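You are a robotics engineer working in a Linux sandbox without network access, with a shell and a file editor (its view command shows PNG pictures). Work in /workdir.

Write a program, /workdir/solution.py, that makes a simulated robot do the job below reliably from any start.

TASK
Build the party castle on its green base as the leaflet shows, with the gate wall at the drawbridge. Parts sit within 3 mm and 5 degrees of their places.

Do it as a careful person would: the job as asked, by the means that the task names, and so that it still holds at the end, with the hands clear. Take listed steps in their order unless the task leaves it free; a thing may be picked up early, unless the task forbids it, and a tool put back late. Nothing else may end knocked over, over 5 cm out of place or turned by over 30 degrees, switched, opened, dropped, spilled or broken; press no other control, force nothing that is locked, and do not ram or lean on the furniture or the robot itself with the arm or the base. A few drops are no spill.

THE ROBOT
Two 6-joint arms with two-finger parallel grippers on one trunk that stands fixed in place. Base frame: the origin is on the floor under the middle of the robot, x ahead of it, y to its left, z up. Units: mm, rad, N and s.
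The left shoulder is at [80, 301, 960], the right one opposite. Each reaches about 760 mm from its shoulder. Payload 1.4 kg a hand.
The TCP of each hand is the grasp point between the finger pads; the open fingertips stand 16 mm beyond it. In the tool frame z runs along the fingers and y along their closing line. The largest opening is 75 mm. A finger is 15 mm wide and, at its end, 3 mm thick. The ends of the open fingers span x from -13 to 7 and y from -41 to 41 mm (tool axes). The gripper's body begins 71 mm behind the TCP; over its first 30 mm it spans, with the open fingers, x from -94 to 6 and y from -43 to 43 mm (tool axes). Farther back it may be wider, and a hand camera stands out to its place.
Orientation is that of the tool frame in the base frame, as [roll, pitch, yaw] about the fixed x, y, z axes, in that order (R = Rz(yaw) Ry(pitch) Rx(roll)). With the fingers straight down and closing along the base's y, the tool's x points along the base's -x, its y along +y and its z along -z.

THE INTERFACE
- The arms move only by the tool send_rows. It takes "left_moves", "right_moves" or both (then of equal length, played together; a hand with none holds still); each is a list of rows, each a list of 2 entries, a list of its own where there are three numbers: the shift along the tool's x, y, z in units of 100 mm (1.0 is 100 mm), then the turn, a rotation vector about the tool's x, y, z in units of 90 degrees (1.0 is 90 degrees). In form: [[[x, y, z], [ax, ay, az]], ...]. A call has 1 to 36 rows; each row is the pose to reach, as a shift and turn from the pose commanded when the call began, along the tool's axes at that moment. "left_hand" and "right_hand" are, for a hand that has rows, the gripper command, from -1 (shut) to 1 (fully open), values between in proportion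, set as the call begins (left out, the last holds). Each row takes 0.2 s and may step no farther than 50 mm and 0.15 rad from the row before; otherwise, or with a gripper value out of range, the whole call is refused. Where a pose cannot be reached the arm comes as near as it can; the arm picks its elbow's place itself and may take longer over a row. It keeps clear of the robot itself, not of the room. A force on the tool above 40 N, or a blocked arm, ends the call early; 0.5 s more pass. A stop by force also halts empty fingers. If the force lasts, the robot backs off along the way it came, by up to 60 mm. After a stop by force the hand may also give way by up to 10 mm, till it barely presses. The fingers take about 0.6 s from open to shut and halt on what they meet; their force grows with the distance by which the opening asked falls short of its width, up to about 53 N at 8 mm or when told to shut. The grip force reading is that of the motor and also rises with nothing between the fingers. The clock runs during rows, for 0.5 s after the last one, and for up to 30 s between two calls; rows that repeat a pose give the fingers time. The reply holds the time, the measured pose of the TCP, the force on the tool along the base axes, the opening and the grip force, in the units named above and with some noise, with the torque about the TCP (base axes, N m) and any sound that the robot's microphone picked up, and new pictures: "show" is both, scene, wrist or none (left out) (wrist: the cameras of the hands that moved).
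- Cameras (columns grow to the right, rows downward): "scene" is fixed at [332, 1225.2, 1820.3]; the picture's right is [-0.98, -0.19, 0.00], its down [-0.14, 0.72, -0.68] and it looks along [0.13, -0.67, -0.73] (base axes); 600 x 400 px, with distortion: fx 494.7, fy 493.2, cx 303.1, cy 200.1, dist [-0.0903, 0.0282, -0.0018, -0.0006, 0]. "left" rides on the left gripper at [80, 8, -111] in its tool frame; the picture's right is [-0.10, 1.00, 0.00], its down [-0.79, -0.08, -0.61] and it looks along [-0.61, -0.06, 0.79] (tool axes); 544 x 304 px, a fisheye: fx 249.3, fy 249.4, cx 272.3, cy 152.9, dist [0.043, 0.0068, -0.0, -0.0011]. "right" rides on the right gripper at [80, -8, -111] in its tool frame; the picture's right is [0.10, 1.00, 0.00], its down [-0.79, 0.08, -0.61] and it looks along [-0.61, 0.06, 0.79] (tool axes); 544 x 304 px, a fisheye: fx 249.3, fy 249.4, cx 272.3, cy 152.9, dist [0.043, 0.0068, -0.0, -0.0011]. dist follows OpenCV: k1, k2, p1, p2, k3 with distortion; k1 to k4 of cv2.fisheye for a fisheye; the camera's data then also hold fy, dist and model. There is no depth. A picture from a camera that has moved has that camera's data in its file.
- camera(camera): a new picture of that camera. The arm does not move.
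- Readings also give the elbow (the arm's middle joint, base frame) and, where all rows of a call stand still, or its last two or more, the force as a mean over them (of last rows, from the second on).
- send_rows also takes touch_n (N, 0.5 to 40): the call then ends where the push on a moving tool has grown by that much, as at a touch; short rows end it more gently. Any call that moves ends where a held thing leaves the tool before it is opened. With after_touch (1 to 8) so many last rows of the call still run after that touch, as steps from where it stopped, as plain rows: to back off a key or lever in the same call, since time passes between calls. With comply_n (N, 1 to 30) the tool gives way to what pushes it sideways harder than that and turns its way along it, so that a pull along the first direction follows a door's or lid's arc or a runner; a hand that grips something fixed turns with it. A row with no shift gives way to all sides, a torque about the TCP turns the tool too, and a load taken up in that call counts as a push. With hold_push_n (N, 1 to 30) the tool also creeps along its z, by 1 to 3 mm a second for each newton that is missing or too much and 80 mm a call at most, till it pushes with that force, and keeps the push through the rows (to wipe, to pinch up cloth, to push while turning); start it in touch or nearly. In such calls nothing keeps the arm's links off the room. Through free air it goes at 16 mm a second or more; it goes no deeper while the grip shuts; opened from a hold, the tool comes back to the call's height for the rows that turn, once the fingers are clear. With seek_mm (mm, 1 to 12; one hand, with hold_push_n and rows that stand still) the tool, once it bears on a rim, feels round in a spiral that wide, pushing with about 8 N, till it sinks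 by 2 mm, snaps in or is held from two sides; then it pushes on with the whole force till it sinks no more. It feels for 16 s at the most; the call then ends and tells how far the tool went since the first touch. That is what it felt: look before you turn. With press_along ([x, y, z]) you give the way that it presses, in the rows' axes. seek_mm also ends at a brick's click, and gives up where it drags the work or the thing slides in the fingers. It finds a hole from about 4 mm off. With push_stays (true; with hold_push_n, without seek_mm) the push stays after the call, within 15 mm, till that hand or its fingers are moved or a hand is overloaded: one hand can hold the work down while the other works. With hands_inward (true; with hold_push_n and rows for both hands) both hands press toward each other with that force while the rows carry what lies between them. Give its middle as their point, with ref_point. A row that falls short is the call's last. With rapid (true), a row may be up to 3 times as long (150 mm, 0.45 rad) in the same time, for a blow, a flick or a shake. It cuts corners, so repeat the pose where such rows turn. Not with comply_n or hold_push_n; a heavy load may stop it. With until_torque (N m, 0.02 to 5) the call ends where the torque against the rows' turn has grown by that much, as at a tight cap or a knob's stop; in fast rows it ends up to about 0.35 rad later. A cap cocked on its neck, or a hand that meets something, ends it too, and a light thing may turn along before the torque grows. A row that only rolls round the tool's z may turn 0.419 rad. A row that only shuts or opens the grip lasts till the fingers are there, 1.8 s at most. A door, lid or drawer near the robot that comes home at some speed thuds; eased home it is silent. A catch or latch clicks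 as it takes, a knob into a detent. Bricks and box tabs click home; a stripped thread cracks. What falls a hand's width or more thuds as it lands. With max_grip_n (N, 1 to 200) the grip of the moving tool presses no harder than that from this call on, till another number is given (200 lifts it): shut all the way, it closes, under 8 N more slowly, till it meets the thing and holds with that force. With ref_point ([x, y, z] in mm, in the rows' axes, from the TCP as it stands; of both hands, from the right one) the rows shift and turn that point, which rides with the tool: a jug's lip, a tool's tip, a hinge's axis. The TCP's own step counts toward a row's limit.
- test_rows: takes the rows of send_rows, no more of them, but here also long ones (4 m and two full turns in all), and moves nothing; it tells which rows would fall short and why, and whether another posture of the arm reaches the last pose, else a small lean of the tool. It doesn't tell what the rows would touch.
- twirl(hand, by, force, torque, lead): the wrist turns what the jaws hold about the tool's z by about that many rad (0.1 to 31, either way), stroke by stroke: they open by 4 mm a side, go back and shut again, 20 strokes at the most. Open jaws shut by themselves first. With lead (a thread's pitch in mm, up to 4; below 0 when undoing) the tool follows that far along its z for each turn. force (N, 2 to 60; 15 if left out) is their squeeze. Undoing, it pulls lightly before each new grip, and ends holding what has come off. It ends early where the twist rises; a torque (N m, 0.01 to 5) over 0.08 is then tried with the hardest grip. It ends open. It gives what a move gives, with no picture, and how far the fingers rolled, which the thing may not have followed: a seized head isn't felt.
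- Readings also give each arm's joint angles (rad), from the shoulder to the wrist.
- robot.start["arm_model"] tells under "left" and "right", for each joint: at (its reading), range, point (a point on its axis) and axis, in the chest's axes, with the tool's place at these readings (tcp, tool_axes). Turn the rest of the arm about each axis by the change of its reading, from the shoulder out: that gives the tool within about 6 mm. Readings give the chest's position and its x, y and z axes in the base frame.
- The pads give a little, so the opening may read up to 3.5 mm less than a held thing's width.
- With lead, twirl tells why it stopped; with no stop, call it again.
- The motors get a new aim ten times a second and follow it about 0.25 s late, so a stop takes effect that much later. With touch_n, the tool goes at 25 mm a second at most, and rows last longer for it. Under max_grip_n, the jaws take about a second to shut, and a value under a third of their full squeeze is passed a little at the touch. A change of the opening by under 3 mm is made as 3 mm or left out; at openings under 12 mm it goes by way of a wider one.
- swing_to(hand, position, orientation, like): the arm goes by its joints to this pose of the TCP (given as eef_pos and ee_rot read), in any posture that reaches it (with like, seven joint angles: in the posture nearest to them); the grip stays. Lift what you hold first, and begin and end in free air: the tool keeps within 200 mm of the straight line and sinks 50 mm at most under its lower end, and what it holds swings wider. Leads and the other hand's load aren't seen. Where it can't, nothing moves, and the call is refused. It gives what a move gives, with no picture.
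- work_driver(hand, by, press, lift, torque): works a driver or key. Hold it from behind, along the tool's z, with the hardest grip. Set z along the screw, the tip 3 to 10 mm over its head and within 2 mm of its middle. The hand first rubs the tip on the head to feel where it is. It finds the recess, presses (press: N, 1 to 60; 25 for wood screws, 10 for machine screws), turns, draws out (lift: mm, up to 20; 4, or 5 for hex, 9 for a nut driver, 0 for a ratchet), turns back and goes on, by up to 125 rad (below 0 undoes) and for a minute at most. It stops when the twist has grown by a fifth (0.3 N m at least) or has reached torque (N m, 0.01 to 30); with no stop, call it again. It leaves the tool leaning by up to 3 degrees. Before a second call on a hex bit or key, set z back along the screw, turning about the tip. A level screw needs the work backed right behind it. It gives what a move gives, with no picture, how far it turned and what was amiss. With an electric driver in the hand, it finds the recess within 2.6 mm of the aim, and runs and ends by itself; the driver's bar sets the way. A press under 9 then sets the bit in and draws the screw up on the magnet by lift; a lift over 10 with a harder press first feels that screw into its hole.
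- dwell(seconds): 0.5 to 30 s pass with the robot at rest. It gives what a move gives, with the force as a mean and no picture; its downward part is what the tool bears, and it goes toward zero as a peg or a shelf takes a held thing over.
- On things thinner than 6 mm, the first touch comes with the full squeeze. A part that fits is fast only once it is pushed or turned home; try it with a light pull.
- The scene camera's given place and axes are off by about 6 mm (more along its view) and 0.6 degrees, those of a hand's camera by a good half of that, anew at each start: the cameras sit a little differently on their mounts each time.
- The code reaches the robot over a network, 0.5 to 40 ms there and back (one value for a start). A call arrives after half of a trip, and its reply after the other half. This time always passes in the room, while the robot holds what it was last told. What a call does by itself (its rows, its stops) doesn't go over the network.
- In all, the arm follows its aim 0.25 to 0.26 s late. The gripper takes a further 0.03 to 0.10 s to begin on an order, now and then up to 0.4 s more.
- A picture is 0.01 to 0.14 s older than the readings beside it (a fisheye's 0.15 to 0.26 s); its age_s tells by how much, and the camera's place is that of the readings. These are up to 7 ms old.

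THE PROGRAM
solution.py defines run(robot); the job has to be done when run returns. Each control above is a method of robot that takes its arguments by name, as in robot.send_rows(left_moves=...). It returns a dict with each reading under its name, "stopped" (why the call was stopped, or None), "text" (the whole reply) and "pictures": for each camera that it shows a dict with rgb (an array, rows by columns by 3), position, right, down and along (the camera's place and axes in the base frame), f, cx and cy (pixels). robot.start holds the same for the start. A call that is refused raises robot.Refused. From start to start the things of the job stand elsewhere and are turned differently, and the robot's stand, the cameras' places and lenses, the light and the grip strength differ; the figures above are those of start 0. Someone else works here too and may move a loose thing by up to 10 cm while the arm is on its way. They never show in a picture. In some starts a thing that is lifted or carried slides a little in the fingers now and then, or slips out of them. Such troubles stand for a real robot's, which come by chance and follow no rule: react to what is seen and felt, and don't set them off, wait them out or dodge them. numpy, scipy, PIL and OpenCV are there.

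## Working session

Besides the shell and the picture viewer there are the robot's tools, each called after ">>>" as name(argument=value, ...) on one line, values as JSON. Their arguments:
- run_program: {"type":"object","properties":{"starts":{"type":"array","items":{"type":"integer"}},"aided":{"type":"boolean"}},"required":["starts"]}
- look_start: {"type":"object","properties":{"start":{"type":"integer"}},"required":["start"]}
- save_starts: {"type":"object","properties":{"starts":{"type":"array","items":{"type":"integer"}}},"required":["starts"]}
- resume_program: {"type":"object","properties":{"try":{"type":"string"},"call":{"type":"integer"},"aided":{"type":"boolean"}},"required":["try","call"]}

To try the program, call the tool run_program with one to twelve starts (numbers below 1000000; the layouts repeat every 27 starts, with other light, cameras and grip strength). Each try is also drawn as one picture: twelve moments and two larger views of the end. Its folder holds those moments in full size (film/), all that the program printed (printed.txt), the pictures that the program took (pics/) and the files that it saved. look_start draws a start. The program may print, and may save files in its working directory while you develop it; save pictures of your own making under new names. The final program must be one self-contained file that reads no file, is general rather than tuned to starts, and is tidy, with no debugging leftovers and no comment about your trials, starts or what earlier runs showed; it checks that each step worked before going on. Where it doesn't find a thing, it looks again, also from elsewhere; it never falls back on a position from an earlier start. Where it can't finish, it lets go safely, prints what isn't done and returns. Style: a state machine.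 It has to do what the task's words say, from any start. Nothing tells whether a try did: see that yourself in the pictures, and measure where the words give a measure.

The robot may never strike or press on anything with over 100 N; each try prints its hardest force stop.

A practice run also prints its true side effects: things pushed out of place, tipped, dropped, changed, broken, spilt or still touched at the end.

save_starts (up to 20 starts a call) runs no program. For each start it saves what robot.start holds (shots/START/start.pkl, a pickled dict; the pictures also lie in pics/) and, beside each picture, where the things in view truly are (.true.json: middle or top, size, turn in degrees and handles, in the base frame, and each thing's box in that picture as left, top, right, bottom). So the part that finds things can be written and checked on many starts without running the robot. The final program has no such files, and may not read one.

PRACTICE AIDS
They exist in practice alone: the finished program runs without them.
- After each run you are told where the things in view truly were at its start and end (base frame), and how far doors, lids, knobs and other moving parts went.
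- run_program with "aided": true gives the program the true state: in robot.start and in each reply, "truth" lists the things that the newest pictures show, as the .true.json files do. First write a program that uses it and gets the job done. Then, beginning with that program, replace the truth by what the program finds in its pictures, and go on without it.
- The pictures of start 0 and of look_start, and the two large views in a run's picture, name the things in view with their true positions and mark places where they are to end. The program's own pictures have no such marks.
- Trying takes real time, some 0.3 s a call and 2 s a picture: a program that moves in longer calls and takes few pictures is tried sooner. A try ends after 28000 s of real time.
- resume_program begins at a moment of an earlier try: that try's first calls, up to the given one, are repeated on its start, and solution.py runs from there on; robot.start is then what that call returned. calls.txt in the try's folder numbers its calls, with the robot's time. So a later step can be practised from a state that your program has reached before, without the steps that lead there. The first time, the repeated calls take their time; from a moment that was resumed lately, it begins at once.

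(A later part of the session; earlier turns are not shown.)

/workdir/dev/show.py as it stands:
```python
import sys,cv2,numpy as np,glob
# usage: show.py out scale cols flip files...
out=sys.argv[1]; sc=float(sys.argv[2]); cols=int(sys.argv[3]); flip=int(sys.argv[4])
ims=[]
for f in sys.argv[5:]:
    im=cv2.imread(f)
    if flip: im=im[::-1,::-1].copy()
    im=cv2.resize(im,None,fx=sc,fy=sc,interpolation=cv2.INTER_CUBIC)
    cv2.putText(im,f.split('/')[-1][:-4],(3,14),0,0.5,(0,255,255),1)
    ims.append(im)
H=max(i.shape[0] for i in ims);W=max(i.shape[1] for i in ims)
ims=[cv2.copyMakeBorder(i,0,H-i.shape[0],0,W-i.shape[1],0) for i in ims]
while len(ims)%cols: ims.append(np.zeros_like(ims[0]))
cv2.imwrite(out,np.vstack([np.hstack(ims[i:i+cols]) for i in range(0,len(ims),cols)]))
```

>>> run_program(starts=[3])

```text
start 3: the program ran to its end; ended at 50 s after 21 calls; force stops 0; side effects: none; picture: runs/008_start3/film.png
truly, at the start (base frame, mm): castle base middle [426.0, 105.0, 739.0], turned -8.0 degrees; castle tower middle [458.0, 508.0, 794.0], turned 86.0 degrees; castle wall middle [459.0, -173.0, 770.0], turned -93.0 degrees; tower roof middle [335.0, 500.0, 766.0], turned -90.0 degrees; castle flag middle [337.0, 313.0, 769.0], turned -90.0 degrees; castle tower middle [483.0, 413.0, 794.0], turned -44.0 degrees; castle wall middle [336.0, -168.0, 770.0], turned -93.0 degrees; tower roof middle [337.0, -278.0, 766.0], turned 167.0 degrees; castle flag middle [399.0, 313.0, 769.0], turned -90.0 degrees; castle tower middle [569.0, 500.0, 794.0], turned -76.0 degrees; castle wall middle [521.0, -176.0, 770.0], turned -93.0 degrees; tower roof middle [434.0, -336.0, 766.0], turned -11.0 degrees; castle flag middle [461.0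, 313.0, 769.0], turned -90.0 degrees; castle tower middle [369.0, 650.0, 785.0], turned 77.0 degrees; gate wall middle [398.0, -171.0, 778.0], turned -93.0 degrees; tower roof middle [274.0, 338.0, 763.0], turned 165.0 degrees
truly, at the end (base frame, mm): castle base middle [426.0, 105.0, 739.0], turned -8.0 degrees; castle tower middle [458.0, 508.0, 794.0], turned 86.0 degrees; castle wall middle [459.0, -173.0, 770.0], turned -93.0 degrees; tower roof middle [335.0, 500.0, 766.0], turned -90.0 degrees; castle flag middle [337.0, 313.0, 769.0], turned -90.0 degrees; castle tower middle [483.0, 413.0, 794.0], turned -44.0 degrees; castle wall middle [336.0, -168.0, 770.0], turned -93.0 degrees; castle flag middle [399.0, 313.0, 769.0], turned -90.0 degrees; castle tower middle [569.0, 500.0, 794.0], turned -76.0 degrees; castle wall middle [521.0, -176.0, 770.0], turned -93.0 degrees; tower roof middle [434.0, -336.0, 766.0], turned -11.0 degrees; castle flag middle [461.0, 313.0, 769.0], turned -90.0 degrees; castle tower middle [369.0, 650.0, 785.0], turned 77.0 degrees; gate wall middle [398.0, -171.0, 778.0], turned -93.0 degrees; tower roof middle [274.0, 338.0, 763.0], turned 165.0 degrees; castle flag middle [523.0, 313.0, 769.0], turned -90.0 degrees
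```

```bash
cd /workdir; F=($(ls runs/008_start3/pics/*.png | grep -v 000_)); python3 dev/show.py viz/a.png 1.0 3 1 ${F[@]}
```

```text
(no output)
```

View /workdir/viz/a.png

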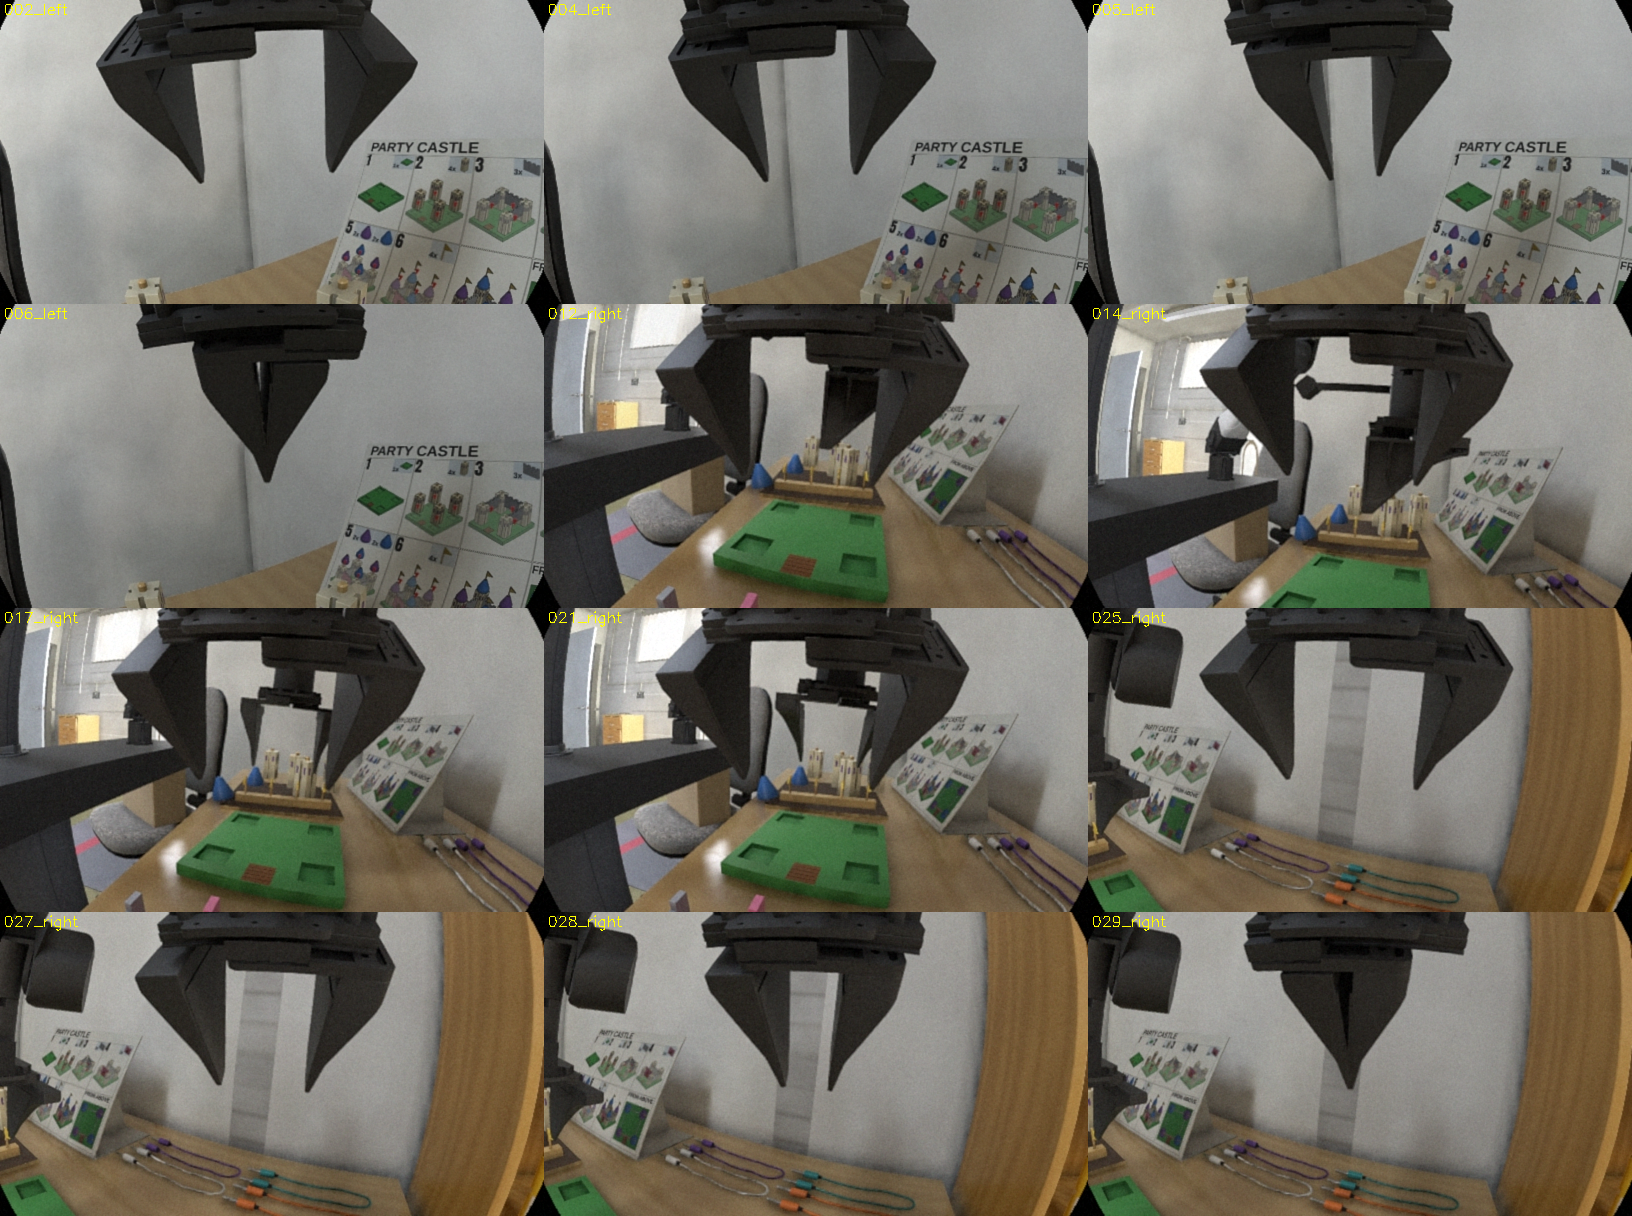

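```bash
cd /workdir; ls; ls dev runs viz | head -100; cat dev/kin.py
```

```text
dev
mont.py
pics
runs
shots
solution.py
start0
tr.py
viz
dev:
base_lib.py
crop.py
f1.py
f2.py
g1.py
k1.py
k2.py
kin.py
plot.py
show.py
v1.py
v2.py
v3.py
v4.py

runs:
003_start0
004_start0
005_start0
006_start0
006_start27
007_start0
008_start3

viz:
a.png
b.png
m0.png
m1.png
m2.png
import numpy as np, cv2, pickle, time, math
from scipy.spatial.transform import Rotation as Rot
np.set_printoptions(precision=2, suppress=True, linewidth=200)
VERB=False
DOWN=np.diag([-1.,1,-1])
def rx(a): c,s=math.cos(a),math.sin(a); return np.array([[1,0,0],[0,c,-s],[0,s,c]])
def ry(a): c,s=math.cos(a),math.sin(a); return np.array([[c,0,s],[0,1,0],[-s,0,c]])
def rz(a): c,s=math.cos(a),math.sin(a); return np.array([[c,-s,0],[s,c,0],[0,0,1]])
D=math.pi/180
LO=np.array([-2.58309,-1.53589,0.03491,-1.53589,0.03491,-2.05949]);HI=np.array([3.01942,2.05949,3.05433,1.53589,3.10669,2.05949])
L1=264.;L2=math.hypot(245,60);A2=math.atan2(60,245)
SG={'left':1,'right':-1}
def fk(h,q,full=False):
    s=SG[h];R1=rz(-s*q[0]);o=np.array([60,300*s,960.])
    sh=o+R1@[20,0,0];el=sh+R1@ry(q[1])@[0,0,L1];wr=el+R1@ry(q[1]+q[2]-A2)@[0,0,L2]
    R4=R1@ry(q[1]+q[2]+q[3]-math.pi);w=wr+R4@[0,0,-74]
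    R=R4@rx(s*(q[4]-math.pi/2))@rz(s*q[5])@DOWN
    p=w+R@[44,0,166.3]
    return (p,R,sh,el,wr,w,R4) if full else (p,R)
def ik(h,p,R):
    s=SG[h];w=p-R@[44,0,166.3]-[60,300*s,960.]
    th=math.atan2(w[1],w[0]);M=rz(-th)@R@DOWN
    a=math.asin(max(-1,min(1,-M[1,2])));be=math.atan2(M[0,2],M[2,2]);b=math.atan2(M[1,0],M[1,1])
    r=math.hypot(w[0],w[1])-20+74*math.sin(be);z=w[2]+74*math.cos(be)
    c=(r*r+z*z-L1*L1-L2*L2)/(2*L1*L2)
    if abs(c)>1: return None
    e=math.acos(c);q2=math.atan2(r,z)-math.atan2(L2*math.sin(e),L1+L2*math.cos(e));q3=e+A2
    q=np.array([-s*th,q2,q3,be+math.pi-q2-q3,s*a+math.pi/2,s*b])
    return q if np.all(q>LO) and np.all(q<HI) else None
def tool(head,tilt): return rz(head*D)@ry(-tilt*D)@DOWN
def pose(r,h): return np.array(r[h+'_eef_pos'],float), Rot.from_euler('xyz',r[h+'_ee_rot']).as_matrix()
def joints(r,h): return np.array(r[h+'_joint angles'])[[0,1,3,4,5,6]]
class B:
    def __init__(s,robot):
        s.r=robot; s.last=robot.start
        s.cmd={h:pose(robot.start,h) for h in ('left','right')}
        s.log=[]
    def rows(s,h,poses,**kw):
        p0,R0=s.cmd[h]
        rows=[[list(R0.T@(p-p0)/100),list(Rot.from_matrix(R0.T@R).as_rotvec()/(np.pi/2))] for p,R in poses]
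        s.last=s.r.send_rows(**{h+'_moves':rows},**kw)
        s.cmd[h]=poses[-1]
        s.note(h)
        return s.last
    def note(s,h):
        p,R=s.cmd[h]
        s.last['cmd']=dict(s.cmd); s.last['hand']=h
        pm,Rm=pose(s.last,h)
        qc=ik(h,p,R);qm=ik(h,pm,Rm)
        if VERB: print(h[0],p,'err',pm-p,np.degrees(Rot.from_matrix(Rm@R.T).as_rotvec()),'F',s.last[h+'_contact_force'],'dq',None if qc is None or qm is None else np.round((qm-qc)*1000,1),'w',s.last[h+'_grip_width'],s.last['stopped'],'t',s.last['clock'])
        s.log.append(s.last)
    def swing(s,h,p,R):
        p=np.array(p,float)
        s.last=s.r.swing_to(hand=h,position=list(p),orientation=list(Rot.from_matrix(R).as_euler('xyz')))
        s.cmd[h]=(p,R); s.note(h); return s.last
    def go(s,h,p,R,step=40,hold=1,**kw):
        p0,R0=s.cmd[h]; p=np.array(p,float)
        if ik(h,p,R) is None: print('unreachable',p); return
        w=Rot.from_matrix(R0.T@R).as_rotvec()
        n=int(max(1,np.ceil(np.linalg.norm(p-p0)/step),np.ceil(np.linalg.norm(w)/0.13)))
        poses=[(p0+(p-p0)*k/n,R0@Rot.from_rotvec(w*k/n).as_matrix()) for k in list(range(1,n+1))+[n]*hold]
        return s.rows(h,poses,**kw)
    def pic(s,c):
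        r=s.r.camera(camera=c); s.log.append(r); return r
```

```bash
cd /workdir; cat dev/v1.py dev/v2.py dev/v3.py dev/show.py dev/crop.py dev/plot.py tr.py; cat shots/0/pics/*scene.true.json | head -80
```

```text
from kin import *
import json
from scipy.optimize import least_squares
class View:
    def __init__(s,pic):
        s.rgb=pic['rgb']; s.p=np.array(pic['position'],float)
        M=np.array([pic['right'],pic['down'],pic['along']],float).T
        u,_,vt=np.linalg.svd(M); s.R=u@vt
        s.f=np.array([pic['f'],pic['fy']]); s.c=np.array([pic['cx'],pic['cy']]); s.k=np.array(pic['dist'])
        s.p0=s.p.copy(); s.R0=s.R.copy()
    def proj(s,X):
        Y=(np.asarray(X,float)-s.p)@s.R
        r=np.hypot(Y[...,0],Y[...,1])+1e-9; t=np.arctan2(r,Y[...,2]); t2=t*t
        td=t*(1+t2*(s.k[0]+t2*(s.k[1]+t2*(s.k[2]+t2*s.k[3]))))
        return Y[...,:2]*(td/r)[...,None]*s.f+s.c
    def ray(s,uv):
        m=(np.asarray(uv,float)-s.c)/s.f; td=np.linalg.norm(m,axis=-1)+1e-12; t=td.copy()
        for _ in range(6):
            t2=t*t; t=td/(1+t2*(s.k[0]+t2*(s.k[1]+t2*(s.k[2]+t2*s.k[3]))))
        return np.concatenate([m*(np.sin(t)/td)[...,None],np.cos(t)[...,None]],-1)@s.R.T
    def plane(s,uv,z):
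        d=s.ray(uv); return s.p+d*((z-s.p[2])/d[...,2])[...,None]
def rect(v,c,yaw,z,half=140,res=4):
    g=np.arange(-half*res,half*res)/res
    x,y=np.meshgrid(g,-g); P=np.stack([x,y,0*x],-1)@rz(yaw*D).T+[c[0],c[1],z]
    uv=v.proj(P).astype(np.float32)
    return cv2.remap(v.rgb,uv[...,0],uv[...,1],cv2.INTER_CUBIC)
def views(run):
    L=pickle.load(open(f'runs/{run}/log.pkl','rb')); out=[]
    for r in L:
        for h,p in r['pictures'].items():
            if h=='scene': continue
            v=View(p); v.hand=h; v.reply=r; out.append(v)
    return out
if __name__=='__main__':
    V=views('005_start0')
    ims=[]
    for i in [0,2,3,8,9,10,21,24,25]:
        im=rect(V[i],(500,100),-90,748,res=2)
        cv2.rectangle(im,(280-210,280-220),(280+210,280+220),(255,0,0),1)
        cv2.putText(im,str(i),(5,20),0,.7,(255,255,0),2)
        ims.append(im)
    cv2.imwrite('viz/a.png',np.vstack([np.hstack(ims[i:i+3]) for i in (0,3,6)])[:,:,::-1])
from v1 import *
def rv(w): return Rot.from_rotvec(w).as_matrix()
def seg(a,b,step=3,trim=2):
    a=np.array(a,float);b=np.array(b,float);L=np.linalg.norm(b-a);n=max(2,int((L-2*trim)/step)+1)
    t=np.linspace(trim,L-trim,n)/L
    return a+(b-a)*t[:,None],np.tile((b-a)/L,(n,1))
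def base_edges(g,campos):
    # g: sx, sy0, sy1, half, bridge half, by0, by1 ; base frame, top z=0
    sx,y0,y1,hs,bw,b0,b1=g; out=[]
    def loop(x0,x1,ya,yb,kind,z=0):
        c=[(x0,ya,z),(x1,ya,z),(x1,yb,z),(x0,yb,z)]
        for i in range(4): out.append((c[i],c[(i+1)%4],kind))
    for x in (-sx,sx):
        for y in (y0,y1): loop(x-hs,x+hs,y-hs,y+hs,1)
    loop(-bw,bw,b0,b1,2); out.pop(-4)
    c=[(-105,-110),(105,-110),(105,110),(-105,110)]
    for i in range(4):
        a,b=np.array(c[i]),np.array(c[(i+1)%4]);m=(a+b)/2
        if (campos[:2]-m)@m>0: out.append(((*a,0),(*b,0),3))
        else: out.append(((*a,0),(*b,0),0))
    return out
def samples(g,campos,N=None):
    P=[];T=[];K=[]
    for a,b,k in base_edges(g,campos):
        a=np.array(a,float);b=np.array(b,float);n=50 if k in(0,3) else 12
        t=np.linspace(.04,.96,n) if n==50 else np.linspace(.1,.9,n)
        P.append(a+(b-a)*t[:,None]);T.append(np.tile((b-a)/np.linalg.norm(b-a),(n,1)));K+= [k]*n
    return np.vstack(P),np.vstack(T),np.array(K)
def look(img,uv):
    uv=uv.astype(np.float32); return cv2.remap(img,uv[...,0],uv[...,1],cv2.INTER_CUBIC,borderMode=cv2.BORDER_REPLICATE)
def green(c): 
    c=c+4; return (c[...,1]-np.maximum(c[...,0],c[...,2]))/c[...,1]
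def measure(v,X,T,K,rng):
    uv=v.proj(X); t=v.proj(X+T*.1)-uv; t/=np.linalg.norm(t,axis=1)[:,None]; n=np.stack([t[:,1],-t[:,0]],1)
    inward=v.proj(X+np.cross([0,0,1],T)*.1)-uv; n*=np.sign((inward*n).sum(1))[:,None]
    s=np.arange(-rng-3,rng+3.01,.25)
    C=sum(look(v.img,uv[:,None]+s[None,:,None]*n[:,None]+t[:,None]*k) for k in (-1,0,1))/3
    dC=C[:,4:]-C[:,:-4]; s=s[2:-2]; G=green(C); Lm=C[...,1]
    a=slice(0,-24);b=slice(24,None);c=slice(10,-10)
    go,gi=G[:,a],G[:,b]; mag=np.linalg.norm(dC,axis=2)[:,c]; s=s[c]; dl=dC[:,c,1]
    red=(C[...,0]-C[...,1])/(C[...,0]+4)
    K=K[:,None]
    ok=np.where(K==0,(gi>.2)&(go<.05)&(C[:,a].max(2)>75),np.where(K==1,(gi>.12)&(go>.2)&(dl<0),np.where(K==2,(go>.2)&(red[:,b]>.2),(gi>.2)&(go>.1)&(dl>0))))
    peak=np.zeros_like(ok);peak[:,1:-1]=(mag[:,1:-1]>=mag[:,2:])&(mag[:,1:-1]>mag[:,:-2])
    sc=np.minimum(mag,15)*ok*peak*np.exp(-.5*(s/(rng*.7))**2)*(mag>4)
    i=sc.argmax(1);r=np.arange(len(i));good=(sc[r,i]>0)&(uv>3).all(1)&(uv<[541,301]).all(1)
    i=np.clip(i,1,len(s)-2);m0,m1,m2=mag[r,i-1],mag[r,i],mag[r,i+1]
    d=s[i]+.25*.5*(m0-m2)/np.minimum(m0-2*m1+m2,-1e-6)
    return uv+n*d[:,None],n,good
G0=np.array([70,-65,75,23,18,-109,-69.])
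def fit_base(v,Rb,pb,g=G0,ranges=(25,15,8,4,2,2)):
    v.img=cv2.GaussianBlur(v.rgb.astype(np.float32),(0,0),.6)
    for rng in ranges:
        cp=Rb.T@(v.p-pb); P,T,K=samples(g,cp); X=P@Rb.T+pb
        e,n,good=measure(v,X,T@Rb.T,K,rng)
        p0,R0=v.p.copy(),v.R.copy()
        def f(x):
            v.p=p0+x[:3];v.R=rv(x[3:]/200)@R0
            return np.r_[((v.proj(X[good])-e[good])*n[good]).sum(1),(v.p-v.p0)/15*rng/4,Rot.from_matrix(v.R@v.R0.T).as_rotvec()/.07*rng/4]
        r=least_squares(f,np.zeros(6),loss='cauchy',f_scale=max(.3,rng/5)); res=f(r.x)[:-6]
    v.meas=(cp,e,n,good);v.res=res;v.K=K[good]
    return res
def draw(v,X,sc=2,col=(255,0,0),im=None):
    if im is None: im=cv2.resize(v.rgb,None,fx=sc,fy=sc,interpolation=cv2.INTER_CUBIC)
    for u in (v.proj(X)+.5)*sc-.5:
        if 0<=u[0]<im.shape[1]-1 and 0<=u[1]<im.shape[0]-1: im[int(round(u[1])),int(round(u[0]))]=col
    return im
if __name__=='__main__':
    V=views('005_start0');Rb=rz(-90*D);pb=np.array([500,100,748.]);use=[]
    for i in [0,1,2,3,4,5,6,7,8,9,10,11,12,13,19,20,21,22,23,24,25,26,27,28,31]:
        v=V[i];res=fit_base(v,Rb,pb)
        print(i,v.hand,len(res),'%.2f'%np.median(abs(res)),'dp',v.p-v.p0,'dR',np.degrees(Rot.from_matrix(v.R@v.R0.T).as_rotvec()),'tool',np.degrees(Rot.from_matrix(v.R@v.R0.T).as_rotvec())@pose(v.reply,v.hand)[1],joints(v.reply,v.hand))
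        if len(res)>180 and np.median(abs(res))<.25: use.append(v)
    st=[(v.p.copy(),v.R.copy()) for v in use]
    def f(x):
        out=[]
        for k,v in enumerate(use):
            y=x[7+6*k:13+6*k];v.p=st[k][0]+y[:3];v.R=rv(y[3:]/200)@st[k][1]
            cp,e,n,good=v.meas;P,T,K=samples(x[:7],cp)
            out.append(((v.proj(P[good]@Rb.T+pb)-e[good])*n[good]).sum(1))
        return np.concatenate(out)
    r=least_squares(f,np.r_[G0,np.zeros(6*len(use))],loss='cauchy',f_scale=.3,max_nfev=15);print(len(use),r.x[:7],np.median(abs(r.fun)))
from v2 import *
import sys
V=views('005_start0');Rb=rz(-90*D);pb=np.array([500,100,748.]);use=[]
G=np.array([70,-65,75,22.6,18,-108.5,-69])
for i in [0,1,2,3,4,5,6,7,8,9,10,11,12,13,19,20,21,22,23,24,25,26,27,28,31]:
    v=V[i];res=fit_base(v,Rb,pb,G);v.i=i
    if len(res)>180: use.append(v)
def torque(h,q):
    p,R,sh,el,wr,w,R4=fk(h,q,True);s=SG[h]
    ay=R4[:,1];ax=R4[:,0]*s;az=-R[:,2]*s
    ms=[(1.2,(sh+el)/2),(0.8,(el+wr)/2),(.45,(wr+w)/2),(.4,w+R[:,2]*20),(.7,w+R[:,2]*80)]
    J=[(sh,ay,0),(el,ay,1),(wr,ay,2),(w,ax,3),(w,az,4)]
    return np.r_[0,[sum(np.cross(c-o,[0,0,-9.81*m])@a for m,c in ms[k:])/1000 for o,a,k in J]]
for h in ('left','right'):
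  U=[v for v in use if v.hand==h]
  for v in U:
    pm,Rm=pose(v.reply,h); v.q=joints(v.reply,h); qi=ik(h,pm,Rm); v.q=qi
    v.tq=torque(h,v.q); v.dq=v.q-ik(h,*v.reply['cmd'][h]); v.pt,v.Rt=v.p.copy(),v.R.copy(); v.tp,v.tR=fk(h,v.q)
  for name,act in [('off',[0]),('off+cam',[0,1]),('+sag',[0,1,2]),('+sag+lash',[0,1,2,3]),('+all',[0,1,2,3,4])]:
    def f(x,pr=True):
        x=x.reshape(5,6)*np.isin(np.arange(5),act)[:,None];out=[];E=[]
        for v in U:
            p,R=fk(h,v.q+(x[0]+x[2]*v.tq+x[3]*np.tanh(v.dq/.004)+x[4]*np.tanh(v.tq/.1))/1000)
            cp=v.tR.T@(v.p0-v.tp)+x[1,:3];cR=rv(x[1,3:]/1000)@v.tR.T@v.R0
            v.p=p+R@cp;v.R=R@cR
            c,e,n,good=v.meas;P,T,K=samples(G,c)
            out.append(((v.proj(P[good]@Rb.T+pb)-e[good])*n[good]).sum(1)[::3])
            E.append(np.r_[v.p-v.pt,np.degrees(Rot.from_matrix(v.R@v.Rt.T).as_rotvec())])
        f.E=np.array(E)
        return np.concatenate(out+[(x/np.array([[40]*6,[3,3,3,6,6,6],[10]*6,[5]*6,[10]*6])).ravel()*.5])
    r=least_squares(f,np.zeros(30),loss='soft_l1',f_scale=.5,max_nfev=20);f(r.x)
    print(h,name,np.median(abs(r.fun)),'rms',f.E.std(0));print(r.x.reshape(5,6)[act])
  print(f.E)
  print(np.array([v.tq for v in U])[:4])
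import sys,cv2,numpy as np,glob
# usage: show.py out scale cols flip files...
out=sys.argv[1]; sc=float(sys.argv[2]); cols=int(sys.argv[3]); flip=int(sys.argv[4])
ims=[]
for f in sys.argv[5:]:
    im=cv2.imread(f)
    if flip: im=im[::-1,::-1].copy()
    im=cv2.resize(im,None,fx=sc,fy=sc,interpolation=cv2.INTER_CUBIC)
    cv2.putText(im,f.split('/')[-1][:-4],(3,14),0,0.5,(0,255,255),1)
    ims.append(im)
H=max(i.shape[0] for i in ims);W=max(i.shape[1] for i in ims)
ims=[cv2.copyMakeBorder(i,0,H-i.shape[0],0,W-i.shape[1],0) for i in ims]
while len(ims)%cols: ims.append(np.zeros_like(ims[0]))
cv2.imwrite(out,np.vstack([np.hstack(ims[i:i+cols]) for i in range(0,len(ims),cols)]))
import sys,cv2,numpy as np
# crop.py out size cols file:x:y:w ...  (coords in flipped image)
out=sys.argv[1]; S=int(sys.argv[2]); cols=int(sys.argv[3]); ims=[]
for a in sys.argv[4:]:
    f,x,y,w=a.split(':');x,y,w=int(x),int(y),int(w)
    im=cv2.imread(f)
    if 'scene' not in f: im=im[::-1,::-1]
    im=cv2.copyMakeBorder(im,w,w,w,w,0)
    c=im[y+w-w//2:y+w+w//2,x+w-w//2:x+w+w//2]
    ims.append(cv2.resize(c,(S,S),interpolation=cv2.INTER_CUBIC))
while len(ims)%cols: ims.append(np.zeros_like(ims[0]))
cv2.imwrite(out,np.vstack([np.hstack(ims[i:i+cols]) for i in range(0,len(ims),cols)]))
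import numpy as np, cv2
COL=[(255,0,0),(0,160,0),(0,0,255),(200,0,200),(0,150,200),(0,0,0)]
def panel(series,title='',W=560,H=300,line=True):
    im=np.full((H,W,3),255,np.uint8)
    xs=np.concatenate([s[0] for s in series]);ys=np.concatenate([s[1] for s in series])
    x0,x1,y0,y1=xs.min(),xs.max()+1e-9,ys.min(),ys.max()+1e-9
    f=lambda x,y:(int(40+(x-x0)/(x1-x0)*(W-50)),int(H-20-(y-y0)/(y1-y0)*(H-40)))
    for y in np.linspace(y0,y1,5):
        cv2.line(im,f(x0,y),f(x1,y),(220,220,220));cv2.putText(im,'%.1f'%y,(0,f(x0,y)[1]+4),0,.4,(0,0,0))
    for x in np.linspace(x0,x1,5): cv2.putText(im,'%.1f'%x,(f(x,y0)[0]-20,H-4),0,.4,(0,0,0))
    for k,(x,y) in enumerate(series):
        P=[f(a,b) for a,b in zip(x,y)]
        for i,p in enumerate(P):
            cv2.circle(im,p,2,COL[k%6],-1)
            if i and line: cv2.line(im,P[i-1],p,COL[k%6])
    cv2.putText(im,title,(45,14),0,.5,(0,0,0));return im
def grid(ims,cols,out):
    while len(ims)%cols: ims.append(np.zeros_like(ims[0]))
    cv2.imwrite(out,np.vstack([np.hstack(ims[i:i+cols]) for i in range(0,len(ims),cols)]))
import json,sys,pickle
for s in range(27):
    T={}
    for c in ['scene','left','right']:
        for t in json.load(open(f'shots/{s}/pics/000_{c}.true.json'))['things']:
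            T[(t['name'],tuple(t['centre']))]=t
    d=pickle.load(open(f'shots/{s}/start.pkl','rb'))
    print('==',s,'chest',d['chest position'],'scene',d['pictures']['scene']['position'], 'L',d['left_eef_pos'],'R',d['right_eef_pos'])
    by={}
    for k in sorted(T): by.setdefault(k[0],[]).append(T[k])
    for n,l in by.items():
        print('  ',n,l[0]['size'],' | '.join('%d,%d,%d y%d t%d'%(*t['centre'],t['yaw'],t['tilt']) for t in l))
{"time_s": 0.0, "things": [{"name": "castle base", "centre": [500.0, 100.0, 739.0], "size": [210.0, 220.0, 18.0], "yaw": -90.0, "tilt": 0, "foot_top_z": [730.0, 748.0], "box": [279, 143, 360, 202]}, {"name": "castle tower", "centre": [474.0, 573.0, 785.0], "size": [44.0, 44.0, 110.0], "yaw": 91.0, "tilt": 0, "foot_top_z": [730.0, 840.0], "box": [287, 271, 308, 310]}, {"name": "castle wall", "centre": [511.0, -155.0, 770.0], "size": [106.0, 6.0, 62.0], "yaw": -90.0, "tilt": 0, "foot_top_z": [739.0, 801.0], "box": [327, 98, 335, 130]}, {"name": "tower roof", "centre": [436.0, 648.0, 757.0], "size": [54.0, 54.0, 54.0], "yaw": 170.0, "tilt": 0, "foot_top_z": [730.0, 784.0], "box": [296, 316, 318, 340]}, {"name": "castle flag", "centre": [387.0, 313.0, 769.0], "size": [37.0, 5.0, 62.0], "yaw": -90.0, "tilt": 3, "foot_top_z": [737.0, 801.0], "box": [346, 210, 349, 228]}, {"name": "castle tower", "centre": [490.0, 486.0, 794.0], "size": [44.0, 44.0, 110.0], "yaw": 140.0, "tilt": 0, "foot_top_z": [739.0, 849.0], "box": [287, 238, 311, 274]}, {"name": "castle wall", "centre": [387.0, -155.0, 770.0], "size": [106.0, 6.0, 62.0], "yaw": -90.0, "tilt": 0, "foot_top_z": [739.0, 801.0], "box": [363, 124, 367, 135]}, {"name": "tower roof", "centre": [402.0, -300.0, 766.0], "size": [54.0, 54.0, 54.0], "yaw": -147.0, "tilt": 0, "foot_top_z": [739.0, 793.0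]}, {"name": "castle flag", "centre": [449.0, 313.0, 769.0], "size": [37.0, 5.0, 62.0], "yaw": -90.0, "tilt": 3, "foot_top_z": [737.0, 801.0], "box": [324, 208, 328, 225]}, {"name": "castle tower", "centre": [513.0, 633.0, 752.0], "size": [44.0, 44.0, 110.0], "yaw": 13.0, "tilt": 90, "foot_top_z": [730.0, 774.0], "box": [267, 291, 286, 336]}, {"name": "castle wall", "centre": [573.0, -155.0, 770.0], "size": [106.0, 6.0, 62.0], "yaw": -90.0, "tilt": 0, "foot_top_z": [739.0, 801.0], "box": [309, 96, 317, 128]}, {"name": "tower roof", "centre": [680.0, -348.0, 757.0], "size": [54.0, 54.0, 54.0], "yaw": -140.0, "tilt": 0, "foot_top_z": [730.0, 784.0], "box": [288, 74, 302, 91]}, {"name": "castle flag", "centre": [511.0, 313.0, 769.0], "size": [37.0, 5.0, 62.0], "yaw": -90.0, "tilt": 3, "foot_top_z": [737.0, 801.0], "box": [302, 204, 306, 222]}, {"name": "castle tower", "centre": [604.0, 404.0, 794.0], "size": [44.0, 44.0, 110.0], "yaw": -18.0, "tilt": 0, "foot_top_z": [739.0, 849.0], "box": [251, 208, 276, 248]}, {"name": "gate wall", "centre": [449.0, -155.0, 778.0], "size": [106.0, 6.0, 78.0], "yaw": -90.0, "tilt": 0, "foot_top_z": [739.0, 817.0], "box": [345, 96, 353, 133]}, {"name": "tower roof", "centre": [327.0, 205.0, 757.0], "size": [54.0, 54.0, 54.0], "yaw": -148.0, "tilt": 0, "foot_top_z": [730.0, 784.0], "box": [363, 191, 382, 211]}]}
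```

View /workdir/start0/pics/000_scene.png

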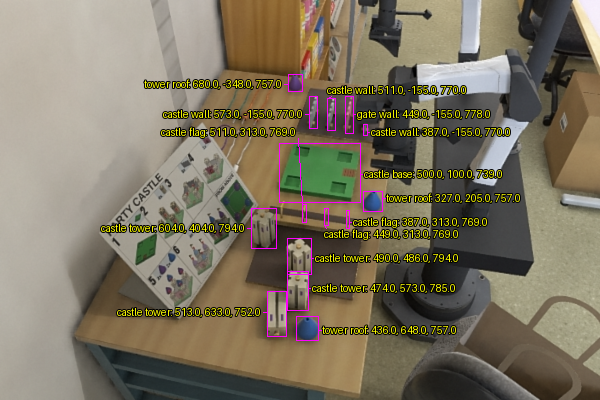

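```bash
cd /workdir; python3 tr.py | cut -c1-220 | head -64; ls runs/005_start0 runs/005_start0/pics | head -90
```

```text
== 0 chest [0.1, -0.4, 959.9] scene [ 332.  1225.2 1820.3] L [249.7, 308.9, 985.6] R [315.9, -348.0, 944.4]
   castle base [210.0, 220.0, 18.0] 500,100,739 y-90 t0
   castle flag [37.0, 5.0, 62.0] 387,313,769 y-90 t3 | 449,313,769 y-90 t3 | 511,313,769 y-90 t3
   castle tower [44.0, 44.0, 110.0] 474,573,785 y91 t0 | 490,486,794 y140 t0 | 513,633,752 y13 t90 | 604,404,794 y-18 t0
   castle wall [106.0, 6.0, 62.0] 387,-155,770 y-90 t0 | 511,-155,770 y-90 t0 | 573,-155,770 y-90 t0
   gate wall [106.0, 6.0, 78.0] 449,-155,778 y-90 t0
   tower roof [54.0, 54.0, 54.0] 327,205,757 y-148 t0 | 402,-300,766 y-147 t0 | 436,648,757 y170 t0 | 680,-348,757 y-140 t0
== 1 chest [-0.1, -0.0, 960.2] scene [ 276.4 1203.6 1752.1] L [162.1, 535.6, 1003.6] R [314.7, -352.0, 946.1]
   castle base [210.0, 220.0, 18.0] 514,89,739 y-110 t0
   castle flag [37.0, 5.0, 62.0] 437,313,769 y-90 t3 | 499,313,769 y-90 t3 | 561,313,769 y-90 t3
   castle tower [44.0, 44.0, 110.0] 444,639,785 y105 t0 | 535,415,794 y-94 t0 | 608,603,785 y53 t0 | 707,479,785 y78 t0
   castle wall [106.0, 6.0, 62.0] 443,-155,770 y-89 t0 | 567,-152,770 y-89 t0 | 629,-151,770 y-89 t0
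   gate wall [106.0, 6.0, 78.0] 505,-154,778 y-89 t0
   tower roof [54.0, 54.0, 54.0] 369,-176,757 y-2 t0 | 370,339,762 y121 t13 | 400,-289,766 y-7 t0 | 460,527,766 y61 t0
== 2 chest [-0.2, -0.0, 960.0] scene [ 175.6  965.6 1383.8] L [252.2, 306.8, 1001.7] R [315.7, -347.4, 944.8]
   castle base [210.0, 220.0, 18.0] 379,66,739 y-167 t0
   castle flag [37.0, 5.0, 62.0] 287,263,769 y-90 t3 | 349,263,769 y-90 t3 | 411,263,769 y-90 t3
   castle tower [44.0, 44.0, 110.0] 326,553,785 y-63 t0 | 398,470,794 y98 t0 | 447,370,794 y-128 t0 | 568,514,785 y75 t0
   castle wall [106.0, 6.0, 62.0] 288,-208,770 y-87 t0 | 412,-201,770 y-87 t0 | 474,-198,770 y-87 t0
   gate wall [106.0, 6.0, 78.0] 350,-205,778 y-87 t0
   tower roof [54.0, 54.0, 54.0] 224,-200,763 y97 t14 | 226,262,763 y-55 t16 | 260,456,766 y92 t0 | 329,-354,766 y102 t0
== 3 chest [0.0, -0.1, 960.1] scene [-162.4 1196.  1548.9] L [285.4, 377.8, 1012.9] R [316.1, -347.1, 973.0]
   castle base [210.0, 220.0, 18.0] 426,105,739 y-8 t0
   castle flag [37.0, 5.0, 62.0] 337,313,769 y-90 t3 | 399,313,769 y-90 t3 | 461,313,769 y-90 t3
   castle tower [44.0, 44.0, 110.0] 369,650,785 y77 t0 | 458,508,794 y86 t0 | 483,413,794 y-44 t0 | 569,500,794 y-76 t0
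   castle wall [106.0, 6.0, 62.0] 336,-168,770 y-93 t0 | 459,-173,770 y-93 t0 | 521,-176,770 y-93 t0
   gate wall [106.0, 6.0, 78.0] 398,-171,778 y-93 t0
   tower roof [54.0, 54.0, 54.0] 274,338,763 y165 t14 | 335,500,766 y-90 t0 | 337,-278,766 y167 t0 | 434,-336,766 y-11 t0
== 4 chest [-0.1, -0.1, 960.0] scene [ 356.7  827.6 1652.6] L [314.0, 351.2, 947.8] R [312.3, -361.8, 944.1]
   castle base [210.0, 220.0, 18.0] 500,50,739 y-90 t0
   castle flag [37.0, 5.0, 62.0] 387,263,769 y-90 t3 | 449,263,769 y-90 t3 | 511,263,769 y-90 t3
   castle tower [44.0, 44.0, 110.0] 485,365,794 y-94 t0 | 547,536,785 y173 t0 | 575,619,785 y-45 t0 | 584,356,794 y78 t0
   castle wall [106.0, 6.0, 62.0] 379,-208,770 y-93 t0 | 503,-216,770 y-93 t0 | 565,-219,770 y-93 t0
   gate wall [106.0, 6.0, 78.0] 441,-212,778 y-93 t0
   tower roof [54.0, 54.0, 54.0] 329,357,764 y171 t17 | 371,-309,766 y-118 t0 | 406,455,766 y14 t0 | 667,-401,757 y125 t0
== 5 chest [-0.0, 0.1, 960.1] scene [ -25.6  815.8 1417.9] L [337.6, 344.4, 947.7] R [309.3, -372.1, 943.5]
   castle base [210.0, 220.0, 18.0] 500,50,739 y-90 t0
   castle flag [37.0, 5.0, 62.0] 387,263,769 y-90 t3 | 449,263,769 y-90 t3 | 511,263,769 y-90 t3
   castle tower [44.0, 44.0, 110.0] 443,357,794 y7 t0 | 533,598,785 y107 t0 | 597,359,794 y127 t0 | 662,504,785 y-7 t0
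   castle wall [106.0, 6.0, 62.0] 380,-212,770 y-78 t0 | 501,-186,770 y-78 t0 | 562,-172,770 y-78 t0
   gate wall [106.0, 6.0, 78.0] 441,-199,778 y-78 t0
   tower roof [54.0, 54.0, 54.0] 336,-333,762 y-35 t12 | 343,198,757 y-172 t0 | 377,525,761 y-91 t10 | 486,-365,766 y-103 t0
== 6 chest [-0.1, -0.0, 959.9] scene [ 222.4  737.1 1723.3] L [307.1, 337.4, 949.5] R [314.7, -354.1, 979.4]
   castle base [210.0, 220.0, 18.0] 475,27,739 y-166 t0
   castle flag [37.0, 5.0, 62.0] 397,233,769 y-85 t3 | 459,239,769 y-85 t3 | 520,245,769 y-85 t3
   castle tower [44.0, 44.0, 110.0] 320,586,785 y143 t0 | 383,535,752 y32 t90 | 461,315,794 y139 t0 | 680,438,752 y-52 t90
   castle wall [106.0, 6.0, 62.0] 393,-205,770 y-90 t0 | 517,-204,770 y-90 t0 | 579,-204,770 y-90 t0
   gate wall [106.0, 6.0, 78.0] 455,-205,778 y-90 t0
   tower roof [54.0, 54.0, 54.0] 326,326,763 y30 t16 | 528,-342,766 y-129 t0 | 572,582,757 y-58 t0 | 701,-340,757 y7 t0
== 7 chest [-0.0, 0.1, 959.8] scene [-318.3  837.5 2298.3] L [287.9, 329.7, 948.8] R [314.8, -352.9, 946.9]
   castle base [210.0, 220.0, 18.0] 489,43,739 y-130 t0
   castle flag [37.0, 5.0, 62.0] 387,263,769 y-90 t3 | 449,263,769 y-90 t3 | 511,263,769 y-90 t3
   castle tower [44.0, 44.0, 110.0] 456,602,785 y8 t0 | 485,365,794 y-94 t0 | 569,388,794 y-88 t0 | 678,523,785 y-163 t0
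   castle wall [106.0, 6.0, 62.0] 399,-209,770 y-95 t0 | 522,-220,770 y-95 t0 | 584,-225,770 y-95 t0
   gate wall [106.0, 6.0, 78.0] 461,-214,778 y-95 t0
   tower roof [54.0, 54.0, 54.0] 325,339,763 y-145 t15 | 420,-346,766 y-95 t0 | 530,-389,766 y-68 t0 | 590,589,757 y-94 t0
== 8 chest [0.1, 0.1, 960.0] scene [ 115.5  802.3 1560. ] L [284.8, 276.5, 1010.8] R [312.8, -356.9, 946.0]
   castle base [210.0, 220.0, 18.0] 394,15,739 y-82 t0
   castle flag [37.0, 5.0, 62.0] 287,213,769 y-90 t3 | 349,213,769 y-90 t3 | 411,213,769 y-90 t3
   castle tower [44.0, 44.0, 110.0] 310,495,785 y56 t0 | 360,302,794 y-99 t0 | 544,483,785 y94 t0 | 577,301,752 y53 t90
   castle wall [106.0, 6.0, 62.0] 287,-229,770 y-96 t0 | 410,-242,770 y-96 t0 | 472,-248,770 y-96 t0
   gate wall [106.0, 6.0, 78.0] 348,-236,778 y-96 t0
   tower roof [54.0, 54.0, 54.0] 219,-251,762 y-89 t13 | 285,315,766 y-90 t0 | 429,404,766 y95 t0 | 456,-435,766 y120 t0
== 9 chest [0.1, -0.1, 960.0] scene [-399.3 -642.6 1572.6] L [309.9, 341.6, 982.3] R [310.6, -368.3, 944.7]
runs/005_start0:
calls.txt
film
film.png
log.pkl
pics
printed.txt
solution.py

runs/005_start0/pics:
000_left.json
000_left.png
000_right.json
000_right.png
000_scene.json
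000_scene.png
001_left.json
001_left.png
002_left.json
002_left.png
003_left.json
003_left.png
005_left.json
005_left.png
006_left.json
006_left.png
008_left.json
008_left.png
009_left.json
009_left.png
010_left.json
010_left.png
012_left.json
012_left.png
013_left.json
013_left.png
015_left.json
015_left.png
016_left.json
016_left.png
017_left.json
017_left.png
019_left.json
019_left.png
020_left.json
020_left.png
021_left.json
021_left.png
023_left.json
023_left.png
024_left.json
024_left.png
025_left.json
025_left.png
027_left.json
027_left.png
028_left.json
028_left.png
029_right.json
029_right.png
031_right.json
031_right.png
032_right.json
032_right.png
033_right.json
033_right.png
035_right.json
035_right.png
036_right.json
036_right.png
037_right.json
037_right.png
039_right.json
039_right.png
040_right.json
040_right.png
041_right.json
041_right.png
043_right.json
043_right.pngException ignored on flushing sys.stdout:
BrokenPipeError: [Errno 32] Broken pipe
```

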